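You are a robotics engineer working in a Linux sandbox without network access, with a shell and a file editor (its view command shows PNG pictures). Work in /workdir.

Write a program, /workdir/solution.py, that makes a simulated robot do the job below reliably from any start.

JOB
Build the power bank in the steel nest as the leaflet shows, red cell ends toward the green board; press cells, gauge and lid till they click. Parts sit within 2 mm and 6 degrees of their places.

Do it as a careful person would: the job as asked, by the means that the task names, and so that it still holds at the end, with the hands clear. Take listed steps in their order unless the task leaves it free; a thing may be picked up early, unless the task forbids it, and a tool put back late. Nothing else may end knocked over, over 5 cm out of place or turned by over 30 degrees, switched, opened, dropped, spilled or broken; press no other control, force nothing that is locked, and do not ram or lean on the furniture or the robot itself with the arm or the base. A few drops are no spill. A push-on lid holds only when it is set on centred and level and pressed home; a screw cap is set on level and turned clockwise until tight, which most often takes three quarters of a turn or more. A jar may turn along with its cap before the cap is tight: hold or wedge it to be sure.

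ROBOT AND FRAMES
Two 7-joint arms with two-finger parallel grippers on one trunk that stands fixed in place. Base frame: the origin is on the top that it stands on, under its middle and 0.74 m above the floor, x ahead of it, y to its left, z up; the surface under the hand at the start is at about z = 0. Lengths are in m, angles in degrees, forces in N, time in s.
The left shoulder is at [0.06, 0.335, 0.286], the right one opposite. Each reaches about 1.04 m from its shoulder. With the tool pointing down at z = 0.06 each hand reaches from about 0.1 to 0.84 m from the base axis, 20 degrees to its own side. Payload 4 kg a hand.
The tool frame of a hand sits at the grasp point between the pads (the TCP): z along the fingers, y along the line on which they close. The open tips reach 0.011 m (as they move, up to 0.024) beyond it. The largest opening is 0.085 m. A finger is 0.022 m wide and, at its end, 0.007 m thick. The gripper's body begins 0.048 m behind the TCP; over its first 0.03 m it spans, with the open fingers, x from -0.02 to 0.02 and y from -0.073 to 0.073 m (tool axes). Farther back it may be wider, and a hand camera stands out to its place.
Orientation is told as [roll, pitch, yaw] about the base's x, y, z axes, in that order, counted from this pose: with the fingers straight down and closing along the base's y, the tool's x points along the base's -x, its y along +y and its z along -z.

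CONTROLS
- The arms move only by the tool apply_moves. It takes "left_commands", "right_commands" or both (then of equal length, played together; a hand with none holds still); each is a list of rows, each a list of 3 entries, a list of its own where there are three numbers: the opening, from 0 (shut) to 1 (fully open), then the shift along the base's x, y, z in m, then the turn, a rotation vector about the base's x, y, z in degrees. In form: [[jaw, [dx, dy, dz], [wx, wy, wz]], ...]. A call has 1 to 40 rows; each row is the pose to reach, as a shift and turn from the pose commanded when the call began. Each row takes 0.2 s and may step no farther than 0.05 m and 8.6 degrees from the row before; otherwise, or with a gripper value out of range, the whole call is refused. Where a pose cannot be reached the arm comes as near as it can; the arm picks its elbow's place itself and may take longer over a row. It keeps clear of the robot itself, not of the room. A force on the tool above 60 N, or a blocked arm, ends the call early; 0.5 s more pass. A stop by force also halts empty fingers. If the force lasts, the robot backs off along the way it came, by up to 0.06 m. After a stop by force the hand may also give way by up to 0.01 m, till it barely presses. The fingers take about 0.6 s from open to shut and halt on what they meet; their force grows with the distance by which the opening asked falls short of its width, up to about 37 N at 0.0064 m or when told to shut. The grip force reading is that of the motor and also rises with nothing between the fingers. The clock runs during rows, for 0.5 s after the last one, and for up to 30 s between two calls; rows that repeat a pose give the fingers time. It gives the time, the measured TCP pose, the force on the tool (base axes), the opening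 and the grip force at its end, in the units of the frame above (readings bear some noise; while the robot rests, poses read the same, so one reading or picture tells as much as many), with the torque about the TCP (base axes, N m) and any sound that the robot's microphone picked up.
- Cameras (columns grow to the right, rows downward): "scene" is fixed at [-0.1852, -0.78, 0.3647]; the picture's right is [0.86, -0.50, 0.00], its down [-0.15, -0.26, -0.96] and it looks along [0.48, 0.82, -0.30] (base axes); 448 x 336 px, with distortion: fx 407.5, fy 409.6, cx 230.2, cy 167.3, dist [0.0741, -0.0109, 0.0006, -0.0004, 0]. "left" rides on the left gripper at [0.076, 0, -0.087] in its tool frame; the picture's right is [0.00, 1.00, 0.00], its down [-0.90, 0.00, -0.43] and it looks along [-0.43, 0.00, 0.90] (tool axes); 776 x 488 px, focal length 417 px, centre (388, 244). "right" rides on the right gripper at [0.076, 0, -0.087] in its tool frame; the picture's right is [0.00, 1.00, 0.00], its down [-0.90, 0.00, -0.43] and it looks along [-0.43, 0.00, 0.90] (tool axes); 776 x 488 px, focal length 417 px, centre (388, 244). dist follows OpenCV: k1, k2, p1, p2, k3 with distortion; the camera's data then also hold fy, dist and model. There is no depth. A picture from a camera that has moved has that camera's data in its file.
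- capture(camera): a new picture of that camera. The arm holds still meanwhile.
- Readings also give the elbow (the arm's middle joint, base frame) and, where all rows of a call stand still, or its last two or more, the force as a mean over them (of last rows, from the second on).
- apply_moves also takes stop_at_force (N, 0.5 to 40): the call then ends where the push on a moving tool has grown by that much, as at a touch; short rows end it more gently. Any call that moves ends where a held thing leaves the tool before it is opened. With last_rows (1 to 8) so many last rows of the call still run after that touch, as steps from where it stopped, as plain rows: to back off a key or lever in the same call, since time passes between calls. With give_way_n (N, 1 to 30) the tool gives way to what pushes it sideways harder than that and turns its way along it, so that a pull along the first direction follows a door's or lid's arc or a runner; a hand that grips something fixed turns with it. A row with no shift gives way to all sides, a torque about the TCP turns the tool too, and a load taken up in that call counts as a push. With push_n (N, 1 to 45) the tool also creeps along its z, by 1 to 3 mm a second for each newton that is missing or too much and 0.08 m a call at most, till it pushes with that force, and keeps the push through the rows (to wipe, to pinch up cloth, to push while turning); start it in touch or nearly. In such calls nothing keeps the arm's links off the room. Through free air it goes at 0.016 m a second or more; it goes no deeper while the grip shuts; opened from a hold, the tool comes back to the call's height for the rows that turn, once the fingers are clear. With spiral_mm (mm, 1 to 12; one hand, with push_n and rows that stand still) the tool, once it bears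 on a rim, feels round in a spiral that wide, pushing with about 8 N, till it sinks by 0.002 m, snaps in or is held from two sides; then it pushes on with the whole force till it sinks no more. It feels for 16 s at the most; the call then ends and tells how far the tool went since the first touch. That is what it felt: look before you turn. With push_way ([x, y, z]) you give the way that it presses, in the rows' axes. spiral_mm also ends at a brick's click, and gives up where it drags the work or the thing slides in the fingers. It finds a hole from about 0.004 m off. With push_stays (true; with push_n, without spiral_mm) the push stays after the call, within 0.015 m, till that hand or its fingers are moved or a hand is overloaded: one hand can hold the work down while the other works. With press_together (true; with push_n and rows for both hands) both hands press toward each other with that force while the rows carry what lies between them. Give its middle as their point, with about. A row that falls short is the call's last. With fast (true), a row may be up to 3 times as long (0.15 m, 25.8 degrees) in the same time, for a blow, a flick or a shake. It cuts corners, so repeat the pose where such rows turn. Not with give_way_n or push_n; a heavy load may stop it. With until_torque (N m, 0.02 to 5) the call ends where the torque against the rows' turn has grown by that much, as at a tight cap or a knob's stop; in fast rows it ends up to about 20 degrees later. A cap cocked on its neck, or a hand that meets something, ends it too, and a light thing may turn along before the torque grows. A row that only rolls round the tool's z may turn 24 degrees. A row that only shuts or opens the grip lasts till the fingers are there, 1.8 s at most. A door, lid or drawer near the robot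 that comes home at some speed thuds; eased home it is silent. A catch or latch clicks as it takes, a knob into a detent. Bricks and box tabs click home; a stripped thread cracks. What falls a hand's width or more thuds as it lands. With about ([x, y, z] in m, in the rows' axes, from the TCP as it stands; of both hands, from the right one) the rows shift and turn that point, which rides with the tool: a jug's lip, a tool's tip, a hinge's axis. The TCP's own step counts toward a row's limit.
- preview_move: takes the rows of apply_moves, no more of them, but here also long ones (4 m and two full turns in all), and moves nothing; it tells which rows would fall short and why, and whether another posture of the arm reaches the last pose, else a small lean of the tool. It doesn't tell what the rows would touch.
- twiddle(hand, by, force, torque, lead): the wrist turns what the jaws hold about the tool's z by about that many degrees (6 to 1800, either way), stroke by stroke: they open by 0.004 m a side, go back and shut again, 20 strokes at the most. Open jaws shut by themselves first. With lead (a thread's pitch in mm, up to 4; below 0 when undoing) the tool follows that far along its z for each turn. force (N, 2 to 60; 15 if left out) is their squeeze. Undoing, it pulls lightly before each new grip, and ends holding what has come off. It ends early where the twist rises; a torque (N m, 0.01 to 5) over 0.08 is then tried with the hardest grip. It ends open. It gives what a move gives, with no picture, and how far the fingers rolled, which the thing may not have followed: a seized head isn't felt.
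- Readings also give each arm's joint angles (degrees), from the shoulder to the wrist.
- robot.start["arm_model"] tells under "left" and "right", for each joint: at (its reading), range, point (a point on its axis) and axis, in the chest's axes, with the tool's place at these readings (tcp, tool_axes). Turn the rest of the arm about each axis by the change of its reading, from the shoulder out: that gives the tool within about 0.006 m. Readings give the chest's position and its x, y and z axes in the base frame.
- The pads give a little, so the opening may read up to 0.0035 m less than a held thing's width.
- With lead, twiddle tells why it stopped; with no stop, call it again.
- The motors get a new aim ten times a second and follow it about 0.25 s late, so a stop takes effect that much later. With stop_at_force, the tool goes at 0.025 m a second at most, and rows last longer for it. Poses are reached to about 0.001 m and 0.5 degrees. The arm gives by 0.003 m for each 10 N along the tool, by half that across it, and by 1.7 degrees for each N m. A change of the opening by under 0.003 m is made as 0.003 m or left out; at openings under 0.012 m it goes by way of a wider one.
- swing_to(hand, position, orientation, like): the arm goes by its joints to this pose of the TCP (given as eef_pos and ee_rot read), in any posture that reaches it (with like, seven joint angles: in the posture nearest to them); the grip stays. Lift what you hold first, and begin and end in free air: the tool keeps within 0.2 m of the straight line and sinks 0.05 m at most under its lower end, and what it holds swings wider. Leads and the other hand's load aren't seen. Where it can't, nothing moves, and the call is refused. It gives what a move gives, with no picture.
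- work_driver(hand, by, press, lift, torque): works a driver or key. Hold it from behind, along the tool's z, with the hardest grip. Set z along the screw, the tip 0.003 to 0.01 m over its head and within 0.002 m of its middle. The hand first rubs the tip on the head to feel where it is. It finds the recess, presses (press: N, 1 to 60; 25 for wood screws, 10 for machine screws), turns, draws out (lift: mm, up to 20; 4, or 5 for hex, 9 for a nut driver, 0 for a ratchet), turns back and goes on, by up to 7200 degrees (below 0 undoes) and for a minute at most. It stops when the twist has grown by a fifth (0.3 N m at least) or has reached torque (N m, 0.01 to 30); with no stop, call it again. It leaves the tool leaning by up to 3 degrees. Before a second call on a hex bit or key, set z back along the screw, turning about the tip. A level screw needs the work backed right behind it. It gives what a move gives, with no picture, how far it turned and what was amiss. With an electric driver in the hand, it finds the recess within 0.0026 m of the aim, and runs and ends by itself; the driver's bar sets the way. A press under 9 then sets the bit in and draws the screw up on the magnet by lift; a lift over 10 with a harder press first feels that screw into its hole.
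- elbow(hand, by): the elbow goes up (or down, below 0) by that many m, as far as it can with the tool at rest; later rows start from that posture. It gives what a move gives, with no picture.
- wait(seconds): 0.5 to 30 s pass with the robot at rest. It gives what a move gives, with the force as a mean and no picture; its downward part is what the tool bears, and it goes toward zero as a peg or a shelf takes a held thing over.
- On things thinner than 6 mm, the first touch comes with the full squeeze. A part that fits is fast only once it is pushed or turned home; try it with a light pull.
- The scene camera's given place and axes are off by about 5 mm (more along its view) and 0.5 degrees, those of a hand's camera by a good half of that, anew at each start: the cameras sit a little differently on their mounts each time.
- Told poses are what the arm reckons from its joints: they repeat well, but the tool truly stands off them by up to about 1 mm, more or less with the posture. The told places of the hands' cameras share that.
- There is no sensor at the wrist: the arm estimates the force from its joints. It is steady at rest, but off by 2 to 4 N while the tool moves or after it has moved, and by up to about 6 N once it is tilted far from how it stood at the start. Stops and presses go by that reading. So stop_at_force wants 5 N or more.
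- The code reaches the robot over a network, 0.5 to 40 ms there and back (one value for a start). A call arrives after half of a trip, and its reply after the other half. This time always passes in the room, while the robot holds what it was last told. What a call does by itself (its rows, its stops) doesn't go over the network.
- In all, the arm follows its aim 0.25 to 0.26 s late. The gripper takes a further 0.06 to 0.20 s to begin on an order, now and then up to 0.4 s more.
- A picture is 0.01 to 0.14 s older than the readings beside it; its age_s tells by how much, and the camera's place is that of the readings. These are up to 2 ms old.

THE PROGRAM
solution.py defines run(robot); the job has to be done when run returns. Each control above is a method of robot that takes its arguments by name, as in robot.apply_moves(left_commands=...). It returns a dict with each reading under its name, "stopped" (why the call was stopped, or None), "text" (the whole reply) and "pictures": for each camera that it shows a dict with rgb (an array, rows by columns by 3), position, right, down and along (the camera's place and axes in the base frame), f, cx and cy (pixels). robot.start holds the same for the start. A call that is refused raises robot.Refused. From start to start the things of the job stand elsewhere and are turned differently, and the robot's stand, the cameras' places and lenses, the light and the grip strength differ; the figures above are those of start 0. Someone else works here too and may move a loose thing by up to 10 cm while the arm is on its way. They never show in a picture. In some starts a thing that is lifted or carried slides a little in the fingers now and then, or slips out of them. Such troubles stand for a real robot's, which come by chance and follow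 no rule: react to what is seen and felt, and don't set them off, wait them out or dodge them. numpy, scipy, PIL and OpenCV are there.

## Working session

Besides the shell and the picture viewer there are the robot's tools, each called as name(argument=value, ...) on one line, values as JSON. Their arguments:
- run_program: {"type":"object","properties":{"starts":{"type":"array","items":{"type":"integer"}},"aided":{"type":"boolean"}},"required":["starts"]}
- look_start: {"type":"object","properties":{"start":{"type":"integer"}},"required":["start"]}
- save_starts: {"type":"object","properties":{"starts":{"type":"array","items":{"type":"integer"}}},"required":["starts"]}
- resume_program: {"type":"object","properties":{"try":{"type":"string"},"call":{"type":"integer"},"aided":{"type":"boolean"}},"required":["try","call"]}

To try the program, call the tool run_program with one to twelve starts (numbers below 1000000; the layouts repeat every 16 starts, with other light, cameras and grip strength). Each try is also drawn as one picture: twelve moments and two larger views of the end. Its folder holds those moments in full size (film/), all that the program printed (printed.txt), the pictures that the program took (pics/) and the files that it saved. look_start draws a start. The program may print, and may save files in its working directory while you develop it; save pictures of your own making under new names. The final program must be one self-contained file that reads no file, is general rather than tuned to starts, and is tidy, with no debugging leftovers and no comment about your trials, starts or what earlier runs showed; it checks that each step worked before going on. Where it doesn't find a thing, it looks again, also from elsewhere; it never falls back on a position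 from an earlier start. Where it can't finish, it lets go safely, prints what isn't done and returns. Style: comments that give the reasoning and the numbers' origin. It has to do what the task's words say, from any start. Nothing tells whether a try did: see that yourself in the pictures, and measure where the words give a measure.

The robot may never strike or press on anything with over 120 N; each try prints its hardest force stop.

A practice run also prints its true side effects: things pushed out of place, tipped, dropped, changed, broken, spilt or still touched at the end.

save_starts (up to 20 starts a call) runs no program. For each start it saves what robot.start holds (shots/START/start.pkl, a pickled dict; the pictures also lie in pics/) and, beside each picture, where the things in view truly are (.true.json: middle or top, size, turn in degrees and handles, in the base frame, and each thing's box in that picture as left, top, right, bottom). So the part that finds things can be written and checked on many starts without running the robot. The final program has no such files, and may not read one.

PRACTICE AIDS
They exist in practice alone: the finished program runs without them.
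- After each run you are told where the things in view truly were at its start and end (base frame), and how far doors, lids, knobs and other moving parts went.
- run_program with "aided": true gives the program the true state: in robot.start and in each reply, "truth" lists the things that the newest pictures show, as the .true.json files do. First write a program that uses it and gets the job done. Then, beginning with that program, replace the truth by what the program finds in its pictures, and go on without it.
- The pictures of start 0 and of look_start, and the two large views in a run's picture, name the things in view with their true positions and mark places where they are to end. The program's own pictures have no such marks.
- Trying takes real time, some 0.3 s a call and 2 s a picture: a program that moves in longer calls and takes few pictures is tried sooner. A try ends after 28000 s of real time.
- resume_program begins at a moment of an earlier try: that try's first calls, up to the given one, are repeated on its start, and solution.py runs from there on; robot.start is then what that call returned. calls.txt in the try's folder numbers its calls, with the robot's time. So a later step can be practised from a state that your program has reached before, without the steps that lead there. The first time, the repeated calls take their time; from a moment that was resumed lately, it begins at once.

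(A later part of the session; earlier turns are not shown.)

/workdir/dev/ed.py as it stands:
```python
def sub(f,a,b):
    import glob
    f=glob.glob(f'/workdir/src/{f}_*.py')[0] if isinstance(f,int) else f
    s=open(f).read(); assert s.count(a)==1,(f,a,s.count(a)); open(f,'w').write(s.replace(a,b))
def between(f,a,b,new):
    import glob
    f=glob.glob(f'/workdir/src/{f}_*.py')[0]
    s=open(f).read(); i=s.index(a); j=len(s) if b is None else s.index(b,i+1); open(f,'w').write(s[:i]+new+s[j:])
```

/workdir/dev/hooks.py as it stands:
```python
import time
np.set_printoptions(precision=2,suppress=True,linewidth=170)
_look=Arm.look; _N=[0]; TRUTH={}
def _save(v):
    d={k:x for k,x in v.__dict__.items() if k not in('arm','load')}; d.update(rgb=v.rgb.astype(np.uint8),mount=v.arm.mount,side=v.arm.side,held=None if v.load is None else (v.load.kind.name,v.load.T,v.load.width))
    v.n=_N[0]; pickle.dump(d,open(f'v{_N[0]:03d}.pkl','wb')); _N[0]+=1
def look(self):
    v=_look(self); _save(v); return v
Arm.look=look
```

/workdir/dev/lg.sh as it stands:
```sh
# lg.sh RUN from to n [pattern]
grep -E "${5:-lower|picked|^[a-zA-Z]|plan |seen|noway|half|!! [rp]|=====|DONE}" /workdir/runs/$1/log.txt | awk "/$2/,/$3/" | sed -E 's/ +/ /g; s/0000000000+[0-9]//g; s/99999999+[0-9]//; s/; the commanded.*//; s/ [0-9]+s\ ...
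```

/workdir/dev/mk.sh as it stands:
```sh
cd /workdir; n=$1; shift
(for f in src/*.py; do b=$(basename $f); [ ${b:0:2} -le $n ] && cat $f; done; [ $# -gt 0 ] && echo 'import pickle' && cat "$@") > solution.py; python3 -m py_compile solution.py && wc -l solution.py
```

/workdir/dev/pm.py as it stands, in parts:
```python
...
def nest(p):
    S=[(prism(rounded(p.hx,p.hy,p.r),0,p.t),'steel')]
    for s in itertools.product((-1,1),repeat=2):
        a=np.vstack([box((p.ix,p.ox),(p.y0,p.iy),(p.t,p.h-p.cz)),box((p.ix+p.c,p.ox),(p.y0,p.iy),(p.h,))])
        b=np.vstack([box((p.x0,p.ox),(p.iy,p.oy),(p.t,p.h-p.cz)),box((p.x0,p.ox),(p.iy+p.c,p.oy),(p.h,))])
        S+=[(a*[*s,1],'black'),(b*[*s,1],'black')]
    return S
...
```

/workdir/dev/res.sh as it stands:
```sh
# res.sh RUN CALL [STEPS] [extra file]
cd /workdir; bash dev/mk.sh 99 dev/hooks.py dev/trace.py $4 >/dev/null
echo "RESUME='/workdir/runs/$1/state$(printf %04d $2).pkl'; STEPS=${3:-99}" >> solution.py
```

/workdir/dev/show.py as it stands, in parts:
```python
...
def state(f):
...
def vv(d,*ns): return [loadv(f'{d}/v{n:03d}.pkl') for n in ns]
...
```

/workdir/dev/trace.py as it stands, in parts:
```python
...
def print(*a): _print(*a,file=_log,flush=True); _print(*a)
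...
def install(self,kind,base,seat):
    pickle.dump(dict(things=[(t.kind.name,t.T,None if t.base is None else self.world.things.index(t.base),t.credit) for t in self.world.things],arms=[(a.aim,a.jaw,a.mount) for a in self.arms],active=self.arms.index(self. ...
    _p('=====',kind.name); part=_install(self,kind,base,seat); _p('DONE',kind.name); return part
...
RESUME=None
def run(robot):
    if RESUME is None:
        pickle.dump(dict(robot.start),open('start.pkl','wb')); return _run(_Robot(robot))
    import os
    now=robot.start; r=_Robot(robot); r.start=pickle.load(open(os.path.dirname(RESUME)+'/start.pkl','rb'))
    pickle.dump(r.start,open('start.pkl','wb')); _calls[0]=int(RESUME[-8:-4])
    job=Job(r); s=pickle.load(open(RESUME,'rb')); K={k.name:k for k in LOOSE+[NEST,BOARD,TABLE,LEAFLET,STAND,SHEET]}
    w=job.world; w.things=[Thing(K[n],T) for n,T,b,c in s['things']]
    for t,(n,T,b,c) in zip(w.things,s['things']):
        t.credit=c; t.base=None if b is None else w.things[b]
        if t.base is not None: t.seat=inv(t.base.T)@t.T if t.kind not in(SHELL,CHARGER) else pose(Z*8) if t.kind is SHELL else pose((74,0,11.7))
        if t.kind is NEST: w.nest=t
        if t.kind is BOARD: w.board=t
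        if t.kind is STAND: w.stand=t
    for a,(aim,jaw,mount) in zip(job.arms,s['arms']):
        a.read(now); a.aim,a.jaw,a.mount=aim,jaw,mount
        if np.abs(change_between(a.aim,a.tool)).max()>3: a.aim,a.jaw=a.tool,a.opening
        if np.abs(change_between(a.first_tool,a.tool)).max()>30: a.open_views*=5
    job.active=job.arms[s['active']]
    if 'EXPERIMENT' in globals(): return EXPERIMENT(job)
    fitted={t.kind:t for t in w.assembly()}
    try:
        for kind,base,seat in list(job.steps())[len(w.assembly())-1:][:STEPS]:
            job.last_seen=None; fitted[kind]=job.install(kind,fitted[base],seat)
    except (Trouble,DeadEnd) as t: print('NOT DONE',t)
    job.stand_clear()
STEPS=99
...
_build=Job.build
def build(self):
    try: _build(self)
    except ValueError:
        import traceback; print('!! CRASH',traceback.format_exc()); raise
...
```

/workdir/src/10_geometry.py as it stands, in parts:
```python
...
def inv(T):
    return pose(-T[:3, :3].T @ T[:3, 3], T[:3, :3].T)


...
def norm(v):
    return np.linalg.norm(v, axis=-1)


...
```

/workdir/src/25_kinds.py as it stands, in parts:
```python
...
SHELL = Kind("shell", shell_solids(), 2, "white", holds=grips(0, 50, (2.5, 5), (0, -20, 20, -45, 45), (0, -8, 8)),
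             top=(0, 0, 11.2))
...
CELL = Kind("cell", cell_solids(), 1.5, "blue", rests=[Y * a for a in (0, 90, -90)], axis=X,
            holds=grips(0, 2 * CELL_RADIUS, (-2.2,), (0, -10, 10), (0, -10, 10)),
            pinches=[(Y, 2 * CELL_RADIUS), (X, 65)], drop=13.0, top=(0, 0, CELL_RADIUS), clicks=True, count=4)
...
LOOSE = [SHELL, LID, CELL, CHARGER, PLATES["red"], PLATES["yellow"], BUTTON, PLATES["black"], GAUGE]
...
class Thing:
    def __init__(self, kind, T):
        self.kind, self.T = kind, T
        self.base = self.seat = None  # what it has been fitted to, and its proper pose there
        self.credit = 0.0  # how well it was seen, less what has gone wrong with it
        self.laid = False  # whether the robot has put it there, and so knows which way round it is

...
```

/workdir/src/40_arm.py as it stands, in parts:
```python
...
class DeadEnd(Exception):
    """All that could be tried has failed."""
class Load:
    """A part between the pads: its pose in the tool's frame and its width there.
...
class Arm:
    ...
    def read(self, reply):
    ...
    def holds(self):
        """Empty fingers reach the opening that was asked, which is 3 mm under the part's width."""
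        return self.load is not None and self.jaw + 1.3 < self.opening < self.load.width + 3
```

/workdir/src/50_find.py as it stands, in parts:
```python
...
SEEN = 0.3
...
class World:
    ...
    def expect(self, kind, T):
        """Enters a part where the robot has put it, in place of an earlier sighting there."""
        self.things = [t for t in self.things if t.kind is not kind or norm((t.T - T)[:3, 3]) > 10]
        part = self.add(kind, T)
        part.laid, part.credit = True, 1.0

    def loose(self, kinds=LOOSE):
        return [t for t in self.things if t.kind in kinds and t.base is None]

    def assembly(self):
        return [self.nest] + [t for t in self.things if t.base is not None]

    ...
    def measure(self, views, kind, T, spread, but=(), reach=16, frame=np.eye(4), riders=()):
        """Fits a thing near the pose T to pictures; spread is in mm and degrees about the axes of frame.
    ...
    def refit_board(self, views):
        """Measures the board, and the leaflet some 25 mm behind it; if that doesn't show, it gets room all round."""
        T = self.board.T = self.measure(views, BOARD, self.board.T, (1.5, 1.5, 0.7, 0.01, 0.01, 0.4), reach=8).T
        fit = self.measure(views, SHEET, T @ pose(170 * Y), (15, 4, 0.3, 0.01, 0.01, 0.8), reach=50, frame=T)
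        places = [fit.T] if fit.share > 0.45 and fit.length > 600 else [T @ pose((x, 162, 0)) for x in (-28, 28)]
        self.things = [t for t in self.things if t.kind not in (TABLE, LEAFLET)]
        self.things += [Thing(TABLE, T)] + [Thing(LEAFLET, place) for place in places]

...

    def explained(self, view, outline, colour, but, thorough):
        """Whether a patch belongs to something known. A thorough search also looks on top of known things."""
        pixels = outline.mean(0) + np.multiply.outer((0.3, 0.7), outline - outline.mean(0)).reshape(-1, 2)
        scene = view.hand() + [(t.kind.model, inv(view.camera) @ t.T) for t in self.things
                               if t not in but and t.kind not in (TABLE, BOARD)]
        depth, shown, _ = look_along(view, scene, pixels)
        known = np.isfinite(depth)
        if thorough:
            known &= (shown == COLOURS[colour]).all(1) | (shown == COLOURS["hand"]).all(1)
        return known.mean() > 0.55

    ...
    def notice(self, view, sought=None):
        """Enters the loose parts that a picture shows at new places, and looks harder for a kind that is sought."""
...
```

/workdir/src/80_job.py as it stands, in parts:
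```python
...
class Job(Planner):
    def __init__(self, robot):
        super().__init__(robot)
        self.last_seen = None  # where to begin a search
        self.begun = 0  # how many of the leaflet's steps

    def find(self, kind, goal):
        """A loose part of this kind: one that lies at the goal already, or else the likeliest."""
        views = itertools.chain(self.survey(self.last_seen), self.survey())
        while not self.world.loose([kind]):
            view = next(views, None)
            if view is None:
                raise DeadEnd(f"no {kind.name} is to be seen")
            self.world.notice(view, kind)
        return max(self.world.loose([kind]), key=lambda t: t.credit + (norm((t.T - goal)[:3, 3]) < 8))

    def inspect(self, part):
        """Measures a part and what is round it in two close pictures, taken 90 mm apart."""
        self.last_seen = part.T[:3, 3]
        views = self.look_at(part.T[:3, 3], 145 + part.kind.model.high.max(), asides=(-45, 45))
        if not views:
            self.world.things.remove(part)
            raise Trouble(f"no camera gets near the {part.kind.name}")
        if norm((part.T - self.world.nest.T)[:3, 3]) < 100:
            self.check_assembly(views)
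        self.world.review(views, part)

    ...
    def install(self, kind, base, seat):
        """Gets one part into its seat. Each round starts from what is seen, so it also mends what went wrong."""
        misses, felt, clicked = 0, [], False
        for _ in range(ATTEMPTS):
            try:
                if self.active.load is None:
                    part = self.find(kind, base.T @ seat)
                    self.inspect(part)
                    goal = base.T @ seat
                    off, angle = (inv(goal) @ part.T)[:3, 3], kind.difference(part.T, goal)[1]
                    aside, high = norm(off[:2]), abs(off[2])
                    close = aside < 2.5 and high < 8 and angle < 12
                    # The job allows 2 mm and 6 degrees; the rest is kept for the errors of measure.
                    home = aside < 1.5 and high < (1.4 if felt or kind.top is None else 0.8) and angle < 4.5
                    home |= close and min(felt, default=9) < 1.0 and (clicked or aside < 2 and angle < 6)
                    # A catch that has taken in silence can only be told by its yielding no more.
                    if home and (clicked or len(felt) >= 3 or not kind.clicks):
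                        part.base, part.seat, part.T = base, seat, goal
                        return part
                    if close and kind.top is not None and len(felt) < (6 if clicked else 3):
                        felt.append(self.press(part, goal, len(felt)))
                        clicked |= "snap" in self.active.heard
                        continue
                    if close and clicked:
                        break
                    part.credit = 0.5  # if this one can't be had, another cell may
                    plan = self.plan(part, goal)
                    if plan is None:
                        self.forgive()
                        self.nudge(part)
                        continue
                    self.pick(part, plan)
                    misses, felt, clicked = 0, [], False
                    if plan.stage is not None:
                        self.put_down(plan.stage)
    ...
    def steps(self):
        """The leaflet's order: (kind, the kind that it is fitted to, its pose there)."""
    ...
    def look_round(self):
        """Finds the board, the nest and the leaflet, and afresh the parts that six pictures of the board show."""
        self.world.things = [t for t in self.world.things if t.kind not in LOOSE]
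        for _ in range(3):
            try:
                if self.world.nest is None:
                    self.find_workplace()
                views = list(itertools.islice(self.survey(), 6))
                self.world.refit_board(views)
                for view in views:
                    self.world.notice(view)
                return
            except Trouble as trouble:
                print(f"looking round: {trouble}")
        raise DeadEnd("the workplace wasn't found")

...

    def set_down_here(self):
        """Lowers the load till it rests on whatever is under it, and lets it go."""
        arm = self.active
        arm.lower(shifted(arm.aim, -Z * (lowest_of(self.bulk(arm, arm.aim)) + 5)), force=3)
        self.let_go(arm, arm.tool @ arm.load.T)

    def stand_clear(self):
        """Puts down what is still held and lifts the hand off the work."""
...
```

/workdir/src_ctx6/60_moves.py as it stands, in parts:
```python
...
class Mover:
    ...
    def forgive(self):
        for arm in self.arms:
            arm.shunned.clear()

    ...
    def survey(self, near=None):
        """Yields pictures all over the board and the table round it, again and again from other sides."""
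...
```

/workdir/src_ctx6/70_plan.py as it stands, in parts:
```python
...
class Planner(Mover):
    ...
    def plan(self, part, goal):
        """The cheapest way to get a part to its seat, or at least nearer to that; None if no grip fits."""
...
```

```bash
cd /workdir; bash dev/lg.sh 039_start57 'DONE red' 'Stopped' 42; echo ....; bash dev/lg.sh 039_start57 'Stopped' 'zzz' 75 "lower|picked|^[a-zA-Z]|plan |seen|!! [rp]|====="
```

```text
[438 v52] DONE red plate
[438 v52] ===== cell
[444 v54] seen cell at [388.9 149.8 16.7]  left true-est [ 0.1 -0.8 0.3] yaw -93.0 tilt 146
[444 v54] plan left w 18.12 pen 0 open 32.12 yaw 87 tilt 0 stage None
[454 v55] lower {f5, s5} short 0.5 F [-0.6 1.3 -2.3] 
[456 v55] picked 18.0 0.1
[469 v56] lower {f4} short 0.62 F [-1.8 1.3 -1.4] 
[477 v58] seen cell at [316.7 -11.5 27.1]  left true-est [ 0.3 -0.5 -0.1] yaw -90.0 tilt 146
[488 v58] lower (49.0,) {s2, 'until': 'snap'} short 24.43 F [-1.7 1.3 2. ] snap
[495 v60] seen cell at [316.6 -10.9 26.5]  left true-est [-0.6 -0.1 0.5] yaw -90.0 tilt 147
[495 v60] DONE cell
[495 v60] ===== cell
[501 v62] seen cell at [304. 142.2 16.6]  left true-est [-0. -0.2 0.4] yaw -169.0 tilt 11
[501 v62] plan left w 18.12 pen 0 open 32.12 yaw 12 tilt 0 stage None
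[511 v63] lower {f5, s5} short 0.61 F [-1.8 -0.3 0. ] snap
[513 v63] picked 18.0 -1.5
cell: stopped (left hand): the held thing left the tool
[521 v65] seen cell at [195.7 177.8 17.2]  left true-est [-0.7 0.2 -0.2] yaw 168.0 tilt 11
[521 v65] plan right w 18.12 pen 0 open 32.12 yaw -12 tilt 0 stage None
[534 v66] lower {f5, s5} short -0.74 F [ 0.5 0.5 -0.4] 
[536 v66] picked 18.0 -3.0
[546 v67] lower {f4} short 5.5 F [-0.1 -0.7 -0.4] 
cell: the cell stopped 17.0 mm above its seat
[556 v68] lower {f8} short 3.36 F [ 0.2 -0.8 0. ] snap
cell: the cell stopped 15.0 mm above its seat
[566 v69] lower {f8} short 3.36 F [-0.2 -1.1 -0.3] snap
cell: the cell stopped 16.1 mm above its seat
[575 v70] lower {f8} short 2.93 F [-0.9 -0.5 0.4] snap
cell: the cell stopped 15.9 mm above its seat
[586 v72] lower {f3, s4} short 0.18 F [ 1.1 -0.7 0.5] snap
[593 v72] lower {f2.4, s0.7} short 4.38 lags [ 0.3 -0.2 0.5 -0.2 0.5 1.1] F [ 1.9 -1. 3.5] snap
[602 v74] seen cell at [393.1 -64.3 17.5]  right true-est [-0.1 -0.7 -0.5] yaw -90.0 tilt 13
[602 v74] plan right w 18.12 pen 0 open 32.12 yaw 90 tilt 0 stage None
[613 v75] lower {f5, s5} short -0.09 F [0.7 0. 0.1] snap
[615 v75] picked 18.0 2.7
[624 v76] lower {f4} short 6.88 F [-0.4 -1.5 1.4] 
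cell: the cell stopped 17.8 mm above its seat
[633 v77] lower {f8} short 7.04 F [0.3 0.4 2. ] 
cell: the cell stopped 18.0 mm above its seat
[642 v78] lower {f8} short 6.44 F [ 0.2 -0.8 4.8] 
cell: the cell stopped 17.6 mm above its seat
[651 v79] lower {f8} short 6.42 F [ 0.7 -0.3 3.5] 
....
Stopped because the cell couldn't be fitted.
[845 v101] lower {f3, s4} short -0.06 F [ 0.6 -0.6 0.2] 
[851 v101] lower {f2.4, s0.7} short 4.64 lags [0.8 0.2 1. 0.7 1.2] F [1.6 0.2 1.2] 
[872 v107] ===== shell
[878 v109] seen shell at [306.1 -62.7 16.5]  right true-est [-0.1 -0.3 -0.8] yaw -90.0 tilt 0
[878 v109] ===== black plate
[884 v111] seen black plate at [306.7 25.9 28.4]  right true-est [-0.7 -0.9 -2.4] yaw -90.0 tilt 180
[897 v111] lower (22.0,) {s2, 'until': 'snap'} short 25.91 F [ 0.2 -1.9 5.4] 
[904 v113] seen black plate at [307.2 26.6 32.5]  right true-est [-1.2 -1.6 -6.5] yaw -90.0 tilt 180
[919 v113] lower (22.0,) {s2, 'until': 'snap'} short 25.41 F [0.5 1. 3.3] 
[926 v115] seen black plate at [307.1 26.6 32.5]  right true-est [-1.1 -1.6 -6.5] yaw -90.0 tilt 180
[941 v115] lower (22.0,) {s2, 'until': 'snap'} short 26.06 F [1.2 1.9 3.5] 
[948 v117] seen black plate at [307. 26. 30.2]  right true-est [-0. -1. -4.2] yaw -90.0 tilt 180
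[948 v117] plan right w 3 pen 0 open 17 yaw -180 tilt 10 stage [213.36 -23.65 16.54]
[959 v118] lower {f5, s5} short 5.32 F [-0.7 -1.2 2.4] 
black plate: the fingers met something on their way down to the black plate
[966 v120] seen black plate at [307.2 26.5 31.9]  right true-est [-0.2 -0.5 -5.9] yaw -90.0 tilt 180
[966 v120] plan right w 3 pen 0 open 17 yaw 1 tilt 12 stage [233.38 -63.64 16.52]
[977 v121] lower {f5, s5} short 4.46 F [-0.1 -0.8 1.7] 
black plate: the fingers met something on their way down to the black plate
[984 v123] seen black plate at [305.9 26.3 28.5]  right true-est [ 1.1 -0.3 -2.5] yaw -90.0 tilt 180
[984 v123] ===== yellow plate
[990 v125] seen yellow plate at [306.4 -44.6 26.5]  right true-est [-0.4 -0.4 -0.5] yaw -90.0 tilt 0
[990 v125] ===== red plate
[996 v127] seen red plate at [ 305.9 -115.4 26.3]  right true-est [ 0.1 0.4 -0.3] yaw -91.0 tilt 0
[996 v127] ===== cell
[1002 v129] seen cell at [317.6 -9.5 27.1]  right true-est [-0.6 -0.5 -0.1] yaw -90.0 tilt 147
[1020 v129] lower (49.0,) {s2, 'until': 'snap'} short 24.46 F [-1.2 1.2 3.4] 
[1027 v131] seen cell at [318.2 -9. 27.9]  right true-est [-0.2 0. -0.9] yaw -90.0 tilt 147
[1046 v131] lower (49.0,) {s2, 'until': 'snap'} short 24.2 F [-0.1 1. 2.9] 
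[1053 v133] seen cell at [318.4 -8.3 27.8]  right true-est [-0.4 -0.7 -0.8] yaw -90.0 tilt 147
[1072 v133] lower (49.0,) {s2, 'until': 'snap'} short 24.28 F [1.9 0.4 3.3] 
[1079 v135] seen cell at [318.8 -7.5 27.8]  right true-est [ 0.2 -0.5 -0.8] yaw -90.0 tilt 147
[1079 v135] ===== cell
[1085 v137] seen cell at [296.9 -7.5 27.9]  right true-est [ 0.1 -0.5 -0.9] yaw -90.0 tilt 10
[1105 v137] lower (49.0,) {s2, 'until': 'snap'} short 23.95 F [1.7 0. 3. ] 
[1112 v139] seen cell at [297.4 -6.5 27.7]  right true-est [-0.4 -0.5 -0.7] yaw -90.0 tilt 10
[1132 v139] lower (49.0,) {s2, 'until': 'snap'} short 23.99 F [-0.1 0.9 4.1] 
[1139 v141] seen cell at [298. -5.7 27. ]  right true-est [ 0. -0.3 -0. ] yaw -91.0 tilt 10
[1158 v141] lower (49.0,) {s2, 'until': 'snap'} short 24.65 F [ 2. -0.6 3.2] 
[1165 v143] seen cell at [298.5 -4.9 27. ]  right true-est [-0.5 -1.1 0. ] yaw -91.0 tilt 10
[1165 v143] ===== cell
[1171 v145] seen cell at [394. -62.8 17.5]  right true-est [-0. -0.2 -0.5] yaw -90.0 tilt 11
[1171 v145] plan right w 18.12 pen 0 open 32.12 yaw 90 tilt 0 stage None
[1182 v146] lower {f5, s5} short 0.13 F [ 0.4 -0.7 1.5] 
[1184 v146] picked 18.0 3.1
[1198 v147] lower {f4} short -0.05 F [ 0. -0.6 -0.2] 
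[1206 v149] seen cell at [320. -76. 27.]  right true-est [-0. -1. -0.] yaw -91.0 tilt 11
[1216 v149] lower (49.0,) {s2, 'until': 'snap'} short 25.02 F [0.7 1.3 4.4] snap
[1223 v151] seen cell at [319.9 -75.7 27.2]  right true-est [ 0.1 -0.3 -0.2] yaw -91.0 tilt 10
[1223 v151] ===== cell
[1229 v153] seen cell at [395.1 47.8 17.3]  right true-est [-0.1 0.2 -0.3] yaw 3.0 tilt 11
[1229 v153] plan right w 18.12 pen 0 open 32.12 yaw 3 tilt 0 stage None
[1239 v154] lower {f5, s5} short 0.09 F [ 0.5 -0.4 0.9] snap
[1241 v154] picked 18.0 -3.5
[1252 v155] lower {f4} short -0.33 F [-0.4 -0.1 -0.7] 
[1260 v157] seen cell at [298.1 -74.9 27. ]  right true-est [-0.1 -1.1 0. ] yaw -90.0 tilt 11
[1267 v157] lower (49.0,) {s2, 'until': 'snap'} short 25.5 F [-1. 0. -0.2] snap
[1274 v159] seen cell at [297.7 -75.3 27.6]  right true-est [ 0.3 -0.7 -0.6] yaw -90.0 tilt 11
[1274 v159] ===== charger board
[1280 v161] seen charger board at [ 259.3 -227.1 16.4]  right true-est [-0.3 0.1 -0.3] yaw 0.0 tilt 0
[1280 v161] plan left w 29.66 pen 0 open 43.66 yaw 0 tilt 0 stage None
[1292 v162] lower {f5, s5} short 0.59 F [ 0.1 0.2 -0.7] 
[1294 v162] picked 29.5 -2.4
[1306 v164] lower {f4} short 0.09 F [-0.9 0.6 -0.3] 
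[1314 v166] seen charger board at [ 308.4 -132.9 27.9]  left true-est [-0.4 -0.1 0.2] yaw -90.0 tilt 0
[1314 v166] ===== gauge
[1320 v168] seen gauge at [ 289.2 -297.3 15.8]  left true-est [-0.2 0.3 0.2] yaw -90.0 tilt 0
[1320 v168] plan left w 20 pen 0 open 34 yaw -90 tilt 0 stage None
[1330 v169] lower {f5, s5} short 0.57 F [-0.9 0.4 -0.1] 
[1332 v169] picked 20.0 1.8
[1343 v170] lower {f4} short 2.1 F [-1.3 2. 1. ] 
[1351 v172] seen gauge at [ 301.9 -125.5 29.7]  left true-est [0.1 0.5 0.3] yaw -90.0 tilt 0
[1361 v172] lower (49.0,) {s2, 'until': 'snap'} short 24.94 F [ 0.1 -0.7 1.6] snap
[1368 v174] seen gauge at [ 301.2 -124.7 28.4]  left true-est [-0.2 -0.3 0.6] yaw -90.0 tilt 0
```

```bash
cd /workdir; bash dev/lg.sh 039_start61 '===== yellow' 'DONE yellow' 45 "lower|picked|^[a-zA-Z]|plan |seen|load 30|=====|DONE"; bash dev/lg.sh 039_start57 '===== black' 'DONE black' 24 "picked|^[a-zA-Z]|plan |seen|=====|DONE"; bash dev/lg.sh 039_start25 '===== black' 'DONE black' 24 "picked|^[a-zA-Z]|plan |seen|fits|=====|DONE"
```

```text
[147 v22] ===== yellow plate
[153 v24] seen yellow plate at [ 418. -230.2 17.9]  right true-est [-0. 0.2 -0.9] yaw 115.0 tilt 0
[153 v24] plan right w 3 pen 0 open 17 yaw -154 tilt 0 stage None
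[163 v25] lower {f5, s5} short 0.27 F [-0.1 -0.5 4.1] 
[165 v25] picked 2.7 -1.2
yellow plate: stopped (right hand): the held thing left the tool
[176 v28] seen yellow plate at [ 342.1 -126.5 22.1]  right true-est [-0.1 -0.5 -0.1] yaw -166.0 tilt 90
[176 v28] plan right w 16.9 G pen 31.3 open 25.9 yaw -164 tilt 10 stage [ 213.36 -104.22 10.49]
[186 v29] lower {f5, s5} short -0.37 F [-1.7 -1.3 4.4] 
[194 v29] lower {f5, s1} short 4.21 lags [-0.3 -0.3 0.5 0.7 1.6 2.5] F [-1.3 0.2 2.7] 
[196 v29] picked 17.2 2.1
[200 v30] load 30 0.64 [ 1.2 -0.21 -0.65 -1.84 -1.4 0.68] 0.23 true-est [-1.1 -0.3 1.8] yaw 7.0 tilt 85
[204 v30] lower {f3, s4} short 0.22 F [-0.2 -0.8 2.8] 
[211 v30] lower {f2.4, s0.7} short 4.92 lags [ 0.7 0.2 -0.1 0.3 1. 1.6] F [-0.5 -0.6 5.7] 
[220 v32] seen yellow plate at [ 213.7 -103.9 10.9]  right true-est [ 0.3 -0.1 -0.9] yaw -65.0 tilt 90
[220 v32] plan right w 44.7 G pen 16.9 open 58.7 yaw -179 tilt 61 stage [233.34 35.79 17.38]
yellow plate: the right arm has no clear way
[226 v34] seen yellow plate at [ 213.7 -103.9 10.8]  right true-est [ 0.3 -0.1 -0.8] yaw -65.0 tilt 90
[226 v34] plan right w 44.7 G pen 16.9 open 58.7 yaw 1 tilt 61 stage [393.35 -64.18 17.24]
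[237 v35] lower {f5, s5} short 0.23 F [ 0.3 -3.1 4.5] 
[246 v35] lower {f5, s1} short 3.73 lags [ 0.4 0.2 -0. 0.6 1. 1.7 2.7] F [ 2.2 -3. 4.4] 
[248 v35] picked 45.1 -29.7
[252 v36] load 30 0.75 [-0.04 -0.05 -0.07 0.27 -1.07 0.09] 0.29 true-est [-0.9 0.4 0.5] yaw 0.0 tilt 1
[257 v36] lower {f3, s4} short 0.88 F [-3.1 -1.4 3.7] 
[265 v36] lower {f2.4, s0.7} short 4.58 lags [ 0.7 -0.4 -0.5 0.3 -0.1 0.6 1.3] F [-2.6 -2.8 7. ] 
[274 v38] seen yellow plate at [393.5 -63.8 17.4]  right true-est [ 0.5 -0.2 -0.4] yaw 0.0 tilt 0
[274 v38] plan right w 3 pen 0 open 17 yaw -90 tilt 0 stage None
[285 v39] lower {f5, s5} short -0.21 F [-0.6 -2.4 3.4] 
[287 v39] picked 3.2 -0.6
[291 v40] load 30 0.41 [ 0.33 0. 1.06 0.1 0.39 -0.23] 1.33 true-est [-1.6 0.4 0.8] yaw 90.0 tilt 0
[299 v40] lower {f4} short 10.51 F [-2.6 -2.1 5.5] 
yellow plate: the yellow plate stopped 10.5 mm above its seat
[302 v41] load 30 0.39 [-0.21 -0. 0.65 -0.16 0.21 -0.09] 1.32 true-est [-1.2 0.7 0.8] yaw 89.0 tilt 1
[311 v41] lower {f8} short 10.09 F [-0.8 -2.4 4.4] 
yellow plate: the yellow plate stopped 10.1 mm above its seat
[314 v42] load 30 0.46 [-0.22 0.09 0.19 -0.06 -0.33 -0.31] 1.34 true-est [-1.3 -0.2 2. ] yaw 89.0 tilt 1
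[322 v42] lower {f8} short 10.62 F [-2.1 -1.9 2.7] 
yellow plate: the yellow plate stopped 10.6 mm above its seat
[325 v43] load 30 0.44 [-0.19 0.11 0.13 0.1 -0.5 -0.27] 1.34 true-est [-1.9 -0.5 1.9] yaw 89.0 tilt 1
[336 v43] lower {f8} short 1.68 F [-1. -2.3 4.1] 
[344 v45] seen yellow plate at [305.1 -46.1 27. ]  right true-est [ 0.9 0.1 -1. ] yaw 90.0 tilt 0
[344 v45] DONE yellow plate
[63 v12] ===== black plate
[71 v14] seen black plate at [392.6 144.2 15.9]  right true-est [ -19.6 -155.2 -5.9] yaw -173.0 tilt 90
[71 v14] plan None
black plate: the fingers can't get at the black plate
[77 v16] seen black plate at [373.3 -9.6 11.7]  right true-est [-0.3 -1.4 -1.7] yaw -173.0 tilt 90
[77 v16] plan right w 44.7 G pen 29.3 open 58.7 yaw -162 tilt 0 stage [213.18 36.2 11.72]
[101 v17] picked 45.1 0.4
[129 v20] seen black plate at [212.8 37.1 11.5]  right true-est [ 0.2 -0.1 -1.5] yaw 147.0 tilt 90
[129 v20] plan right w 44.7 G pen 16.9 open 58.7 yaw -30 tilt 61 stage [393.21 -63.76 17.94]
[151 v21] picked 45.1 -2.5
[175 v24] seen black plate at [393.9 -63.9 17.2]  right true-est [ 0.1 -0.1 -0.2] yaw 150.0 tilt 180
[175 v24] plan right w 3 pen 0 open 17 yaw -120 tilt 0 stage None
[188 v25] picked 2.9 -0.6
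[210 v28] seen black plate at [305.4 24.9 28.8]  right true-est [-0.4 0.1 0.2] yaw -90.0 tilt 180
[231 v30] seen black plate at [305.1 24.5 26.7]  right true-est [-0.1 -0.5 -0.7] yaw -90.0 tilt 177
[231 v30] DONE black plate
[878 v109] ===== black plate
[884 v111] seen black plate at [306.7 25.9 28.4]  right true-est [-0.7 -0.9 -2.4] yaw -90.0 tilt 180
[904 v113] seen black plate at [307.2 26.6 32.5]  right true-est [-1.2 -1.6 -6.5] yaw -90.0 tilt 180
[926 v115] seen black plate at [307.1 26.6 32.5]  right true-est [-1.1 -1.6 -6.5] yaw -90.0 tilt 180
[948 v117] seen black plate at [307. 26. 30.2]  right true-est [-0. -1. -4.2] yaw -90.0 tilt 180
[948 v117] plan right w 3 pen 0 open 17 yaw -180 tilt 10 stage [213.36 -23.65 16.54]
black plate: the fingers met something on their way down to the black plate
[966 v120] seen black plate at [307.2 26.5 31.9]  right true-est [-0.2 -0.5 -5.9] yaw -90.0 tilt 180
[60 v12] ===== black plate
[66 v14] fits 1 []
[66 v14] fits 10 []
black plate: the black plate isn't where it was
[75 v17] fits 1 []
[75 v17] fits 8 []
black plate: the black plate isn't where it was
[87 v21] fits 1 [(722, 0.77, 91)]
[87 v21] fits 25 [(722, 0.77, 91), (722, 0.77, 91), (722, 0.77, 88), (720, 0.77, 90), (718, 0.77, 90)]
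[87 v21] seen black plate at [374. -10.6 11.4]  right true-est [-1. -0.4 -1.4] yaw -173.0 tilt 90
[87 v21] plan right w 16.9 G pen 29.4 open 30.9 yaw -252 tilt 0 stage [232.17 -83.39 11.37]
[108 v22] picked 16.8 1.8
[134 v25] fits 1 [(610, 0.72, 92)]
[134 v25] fits 26 [(612, 0.72, 87), (611, 0.72, 87), (610, 0.72, 88), (610, 0.72, 88), (605, 0.71, 92)]
[134 v25] seen black plate at [232.3 -82.3 10.6]  right true-est [-0.3 -0.7 -0.6] yaw 149.0 tilt 90
[134 v25] plan right w 44.7 G pen 23.9 open 58.7 yaw 0 tilt 55 stage [392.21 -63.69 17. ]
[156 v26] picked 45.1 -30.5
[178 v29] fits 1 [(329, 0.58, 179)]
[178 v29] fits 19 [(330, 0.58, 1), (329, 0.58, 1)]
[178 v29] seen black plate at [393.4 -63.4 17.4]  right true-est [-0.4 -0.6 -0.4] yaw 180.0 tilt 180
[178 v29] plan right w 3 pen 0 open 17 yaw -90 tilt 0 stage None
[190 v30] picked 2.7 -0.5
[214 v33] fits 1 [(292, 0.6, 0)]
[214 v33] fits 14 []
```

```bash
cd /workdir; cat > /tmp/e.py <<'E'
exec(open('/workdir/dev/ed.py').read())
sub(25,'''        self.laid = False  # whether''','''        self.tries = 0  # how often a hand has set out for it
        self.laid = False  # whether''')
between(80,"    def find(self, kind, goal):","    def inspect",'''    def find(self, kind, goal):
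        """A loose part of this kind: one that lies at the goal already, or else the likeliest.

        The table is searched if none is known, or if three tries at each have failed: it may be a shadow.
        """
        views = itertools.chain(self.survey(self.last_seen), self.survey())
        while all(t.tries == 3 for t in self.world.loose([kind])) and (view := next(views, None)):
            self.world.notice(view, kind)
        if not self.world.loose([kind]):
            raise DeadEnd(f"no {kind.name} is to be seen")
        return max(self.world.loose([kind]), key=lambda t: t.credit + (norm((t.T - goal)[:3, 3]) < 8))

''')
sub(80,'''                    part.credit = 0.5  # if this one can't be had, another cell may
''','''                    part.credit, part.tries = 0.5, part.tries + 1  # if this one can't be had, another may
''')
sub(80,'''                if self.active.load is None:
                    part = self.find''','''                if self.active.load is None:
                    if misses and kind is CELL:  # one that has slipped may lie in the seat, in the way of the others
                        self.world.expect(kind, base.T @ seat)
                    misses = 0
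                    part = self.find''')
sub(80,'''                    misses, felt, clicked = 0, [], False
                    if plan.stage''','''                    felt, clicked = [], False
                    if plan.stage''')
sub(80,'''        self.world.things = [t for t in self.world.things if t.kind not in LOOSE]
''','')
sub(80,'''                self.world.refit_board(views)
''','''                self.world.refit_board(views)
                self.world.forget_parts(views)
''')
between(80,"    def build(self):","    def set_down_here",'''    def steps_left(self):
        return list(enumerate(self.steps()))[sum(t.base is not None for t in self.world.things):]

    def build(self):
        self.look_round()
        for number, (kind, base_kind, seat) in self.steps_left():
            base = next(t for t in self.world.assembly() if t.kind is base_kind)
            if 0 < number < self.steps_done:  # it may have stayed in the shell while that was out of the nest
                self.world.expect(kind, base.T @ seat)
            self.last_seen = None
            self.forgive()
            self.install(kind, base, seat)
            self.steps_done = max(self.steps_done, number + 1)

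''')
sub(80,"        self.begun = 0  # how many of the leaflet's steps\n","        self.steps_done = 0\n")
sub(80,'''                        part.base, part.seat, part.T = base, seat, goal
                        return part
''','''                        part.base, part.seat, part.T = base, seat, goal
                        return
''')
between(80,"def run(robot):",None,'''def run(robot):
    """After a dead end the job is taken up once more, with a fresh look at all the loose parts."""
    job = Job(robot)
    for _ in range(2):
        try:
            job.build()
            return print("The power bank is built.")
        except (DeadEnd, ValueError) as reason:  # a picture with nothing to fit to can upset the numerics
            print(f"Stopped because {reason}.")
        finally:
            job.stand_clear()
    print("Not fitted:", ", ".join(kind.name for _, (kind, _, _) in job.steps_left()))
''')
sub(50,'''    def explained(self,''','''    def forget_parts(self, views):
        """Drops what is known of the loose parts, and of the fitted ones too if the shell has left the nest."""
        gone = any(self.measure(views, SHELL, t.T, (2, 2, 1, 0.1, 0.1, 1), [t]).share < SEEN
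                   for t in self.things if t.kind is SHELL and t.base is not None)
        self.things = [t for t in self.things if t.kind not in LOOSE or (t.base is not None and not gone)]

    def explained(self,''')
E
python3 /tmp/e.py
python3 - <<'E'
s=open('/workdir/dev/trace.py').read()
a=s.index("    fitted={t.kind:t for t in w.assembly()}"); b=s.index("    except (Trouble,DeadEnd) as t: print('NOT DONE'")
s=s[:a]+'''    try:
        for n,(kind,base,seat) in job.steps_left()[:STEPS]:
            job.last_seen=None; job.install(kind,next(t for t in w.assembly() if t.kind is base),seat)
'''+s[b:]
open('/workdir/dev/trace.py','w').write(s)
E
cat > /tmp/c.py <<'E'
exec(open('/workdir/dev/show.py').read())
for d,st,ns in (('039_start57','state0495.pkl',range(102,108)),('038_start25','../036_start25/state0060.pkl',range(0,6))):
    d='/workdir/runs/'+d; w=state(d+'/'+st); vs=vv(d,*ns); t=w.assembly()[1]
    print(w.measure(vs,SHELL,t.T,(2,2,1,.1,.1,1),[t]).share); w.forget_parts(vs); print([t.kind.name for t in w.things])
E
export OMP_NUM_THREADS=1; python3 /tmp/c.py; awk 'length>120{print FILENAME": "FNR": "length}' src/*.py; bash dev/res.sh 039_start57 495 2
```

```text
0.56728016233221
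['stand', 'job board', 'nest', 'table', 'leaflet', 'shell', 'black plate', 'yellow plate', 'red plate', 'cell']
0.0482794865983978
['stand', 'job board', 'nest', 'table', 'leaflet']
```

resume_program(try="039_start57", call=495, aided=true)

```text
start 57: the program ran to its end; ended at 1068 s after 115 calls; force stops 0; side effects: none; picture: runs/040_start57/film.png
truly, at the start (base frame, m): power bank shell middle [0.431, -0.078, 0.016], turned -90.0 degrees; black contact plate middle [0.382, -0.008, 0.017], turned 18.0 degrees; yellow contact plate middle [0.383, -0.277, 0.017], turned 102.0 degrees; red contact plate middle [0.158, -0.293, 0.007], turned -23.0 degrees; charger board middle [0.258, -0.229, 0.02], turned 0.0 degrees; push button middle [0.329, -0.332, 0.014], turned 141.0 degrees; round cell middle [0.304, 0.142, 0.017], turned -168.0 degrees; round cell middle [0.389, 0.149, 0.017], turned -94.0 degrees; round cell middle [0.394, 0.046, 0.017], turned 3.0 degrees; charge gauge middle [0.288, -0.299, 0.02], turned -90.0 degrees; power bank lid middle [0.161, -0.066, 0.013], turned 107.0 degrees; power bank leaflet middle [0.577, -0.084, 0.133], turned -89.0 degrees; assembly nest middle [0.305, -0.064, 0.015], turned -90.0 degrees; battery job board middle [0.313, -0.064, 0.008], turned -90.0 degrees
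truly, at the end (base frame, m): power bank shell middle [0.306, -0.064, 0.024], turned -90.0 degrees; black contact plate middle [0.306, 0.024, 0.026], turned -90.0 degrees; yellow contact plate middle [0.306, -0.047, 0.026], turned -90.0 degrees; red contact plate middle [0.305, -0.117, 0.026], turned -91.0 degrees; charger board middle [0.258, -0.229, 0.02], turned 0.0 degrees; push button middle [0.329, -0.332, 0.014], turned 141.0 degrees; round cell middle [0.295, -0.011, 0.027], turned -90.0 degrees; round cell middle [0.317, -0.011, 0.027], turned -90.0 degrees; round cell middle [0.394, 0.046, 0.017], turned 3.0 degrees; round cell middle [0.317, -0.082, 0.027], turned -90.0 degrees; charge gauge middle [0.288, -0.299, 0.02], turned -90.0 degrees; power bank lid middle [0.161, -0.066, 0.013], turned 107.0 degrees; assembly nest middle [0.305, -0.064, 0.015], turned -90.0 degrees; battery job board middle [0.313, -0.064, 0.008], turned -90.0 degrees; power bank leaflet middle [0.577, -0.084, 0.133], turned -89.0 degrees
```

```bash
cd /workdir; bash dev/lg.sh 040_start57 '===== cell' 'zzz' 30 "picked|^[a-zA-Z]|plan |seen|=====|DONE|49"; bash dev/mk.sh 99 dev/hooks.py dev/trace.py
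```

```text
[495 v-1] ===== cell
[501 v1] seen cell at [303.8 142.3 16.3]  left true-est [ 0.2 -0.3 0.7] yaw -169.0 tilt 11
[501 v1] plan left w 18.12 pen 0 open 32.12 yaw 12 tilt 0 stage None
[513 v2] picked 18.0 -1.4
[534 v6] seen cell at [294.4 -10.9 26.3]  left true-est [-0.4 -0.1 0.7] yaw -90.0 tilt 11
[543 v6] lower (49.0,) {s2, 'until': 'snap'} short 25.18 F [-1.9 1. 3.2] snap
[550 v8] seen cell at [294.6 -11.1 26.9]  left true-est [0.4 0.1 0.1] yaw -90.0 tilt 11
[550 v8] DONE cell
[550 v8] ===== cell
[556 v10] seen cell at [195.6 177.7 17.4]  left true-est [-0.6 0.3 -0.4] yaw 168.0 tilt 11
[556 v10] plan right w 18.12 pen 0 open 32.12 yaw -12 tilt 0 stage None
[570 v11] picked 18.0 -1.6
[592 v14] seen cell at [317. -81.9 27.6]  right true-est [-0. -0.1 -0.6] yaw -90.0 tilt 11
[602 v14] lower (49.0,) {s2, 'until': 'snap'} short 24.56 F [-0.1 0.1 4.2] snap
[609 v16] seen cell at [316.6 -81.4 26.9]  right true-est [ 0.4 -0.6 0.1] yaw -90.0 tilt 11
[609 v16] DONE cell
2046 solution.py
```

```bash
cd /workdir; grep -n "left the tool" runs/039_start57/log.txt | head -2 | cut -c1-100; cat > /tmp/exp.py <<'E'
def EXPERIMENT(job):
    arm=job.active=job.arms[0]; arm.jaw=15.12; arm.load=Load(CELL,inv(CELL.holds[0].tool),18.12)
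    w=job.world; w.things=[t for t in w.things if not (t.kind is CELL and norm(t.T[:2,3]-(304,142))<15)]
    n,(kind,base,seat)=job.steps_left()[0]
    job.install(kind,w.assembly()[1],seat); job.stand_clear()
E
bash dev/res.sh 039_start57 495 99 /tmp/exp.py; sed -n '513,517p' runs/039_start57/calls.txt
```

```text
184:[515 v63 111s] !! stopped (left hand): the held thing left the tool; the commanded pose is now t
185:cell: stopped (left hand): the held thing left the tool; the commanded pose is now the measured 
513 902.6 s apply_moves
514 903.7 s apply_moves
515 908.5 s swing_to
516 915.0 s swing_to
517 916.7 s apply_moves
```

resume_program(try="039_start57", call=515, aided=true)

```text
start 57: the program ran to its end; ended at 1036 s after 78 calls; force stops 0; side effects: none; picture: runs/041_start57/film.png
truly, at the start (base frame, m): power bank shell middle [0.431, -0.078, 0.016], turned -90.0 degrees; black contact plate middle [0.382, -0.008, 0.017], turned 18.0 degrees; yellow contact plate middle [0.383, -0.277, 0.017], turned 102.0 degrees; red contact plate middle [0.158, -0.293, 0.007], turned -23.0 degrees; charger board middle [0.258, -0.229, 0.02], turned 0.0 degrees; push button middle [0.329, -0.332, 0.014], turned 141.0 degrees; round cell middle [0.304, 0.142, 0.017], turned -168.0 degrees; round cell middle [0.389, 0.149, 0.017], turned -94.0 degrees; round cell middle [0.394, 0.046, 0.017], turned 3.0 degrees; charge gauge middle [0.288, -0.299, 0.02], turned -90.0 degrees; power bank lid middle [0.161, -0.066, 0.013], turned 107.0 degrees; power bank leaflet middle [0.577, -0.084, 0.133], turned -89.0 degrees; assembly nest middle [0.305, -0.064, 0.015], turned -90.0 degrees; battery job board middle [0.313, -0.064, 0.008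], turned -90.0 degrees
truly, at the end (base frame, m): power bank shell middle [0.305, -0.064, 0.024], turned -90.0 degrees; black contact plate middle [0.305, 0.024, 0.026], turned -90.0 degrees; yellow contact plate middle [0.306, -0.047, 0.026], turned -90.0 degrees; red contact plate middle [0.305, -0.117, 0.026], turned -90.0 degrees; charger board middle [0.258, -0.229, 0.02], turned 0.0 degrees; push button middle [0.329, -0.332, 0.014], turned 141.0 degrees; round cell middle [0.294, -0.011, 0.027], turned -90.0 degrees; round cell middle [0.316, -0.011, 0.027], turned -90.0 degrees; round cell middle [0.394, 0.046, 0.017], turned 3.0 degrees; round cell middle [0.195, 0.178, 0.017], turned 168.0 degrees; charge gauge middle [0.288, -0.299, 0.02], turned -90.0 degrees; power bank lid middle [0.161, -0.066, 0.013], turned 107.0 degrees; assembly nest middle [0.305, -0.064, 0.015], turned -90.0 degrees; battery job board middle [0.313, -0.064, 0.008], turned -90.0 degrees; power bank leaflet middle [0.577, -0.084, 0.133], turned -89.0 degrees
cell: the cell isn't where it was
```

```bash
cd /workdir; bash dev/lg.sh 041_start57 '===== cell' 'zzz' 30 "picked|^[a-zA-Z]|plan |seen|=====|DONE|49"; bash dev/mk.sh 99 dev/hooks.py dev/trace.py
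```

```text
[495 v-1] ===== cell
[498 v0] load 8 0.25 [ 1.03 0.01 0.32 -0.01 -0.31 -0.04] 0.27 
[498 v0] load 30 0.24 [ 0.78 0.03 0.58 -0.02 -3.13 -0.15] 0.7 true-est [ 0.3 0.4 -0.3] yaw 90.0 tilt 12
cell: the cell isn't where it was
[525 v5] seen cell at [393.2 -64.4 16.9]  left true-est [-0.2 0.4 0.1] yaw 90.0 tilt 11
[525 v5] plan left w 18.12 pen 0 open 32.12 yaw -90 tilt 0 stage None
[538 v6] picked 18.0 2.8
[556 v9] seen cell at [294.3 -11.6 27. ]  left true-est [-0.3 -0.4 -0. ] yaw -90.0 tilt 11
[565 v9] lower (49.0,) {s2, 'until': 'snap'} short 24.52 F [0.2 1.4 2.2] snap
[572 v11] seen cell at [294.6 -11.2 26.9]  left true-est [-0.6 0.2 0.1] yaw -90.0 tilt 11
[572 v11] DONE cell
2046 solution.py
```

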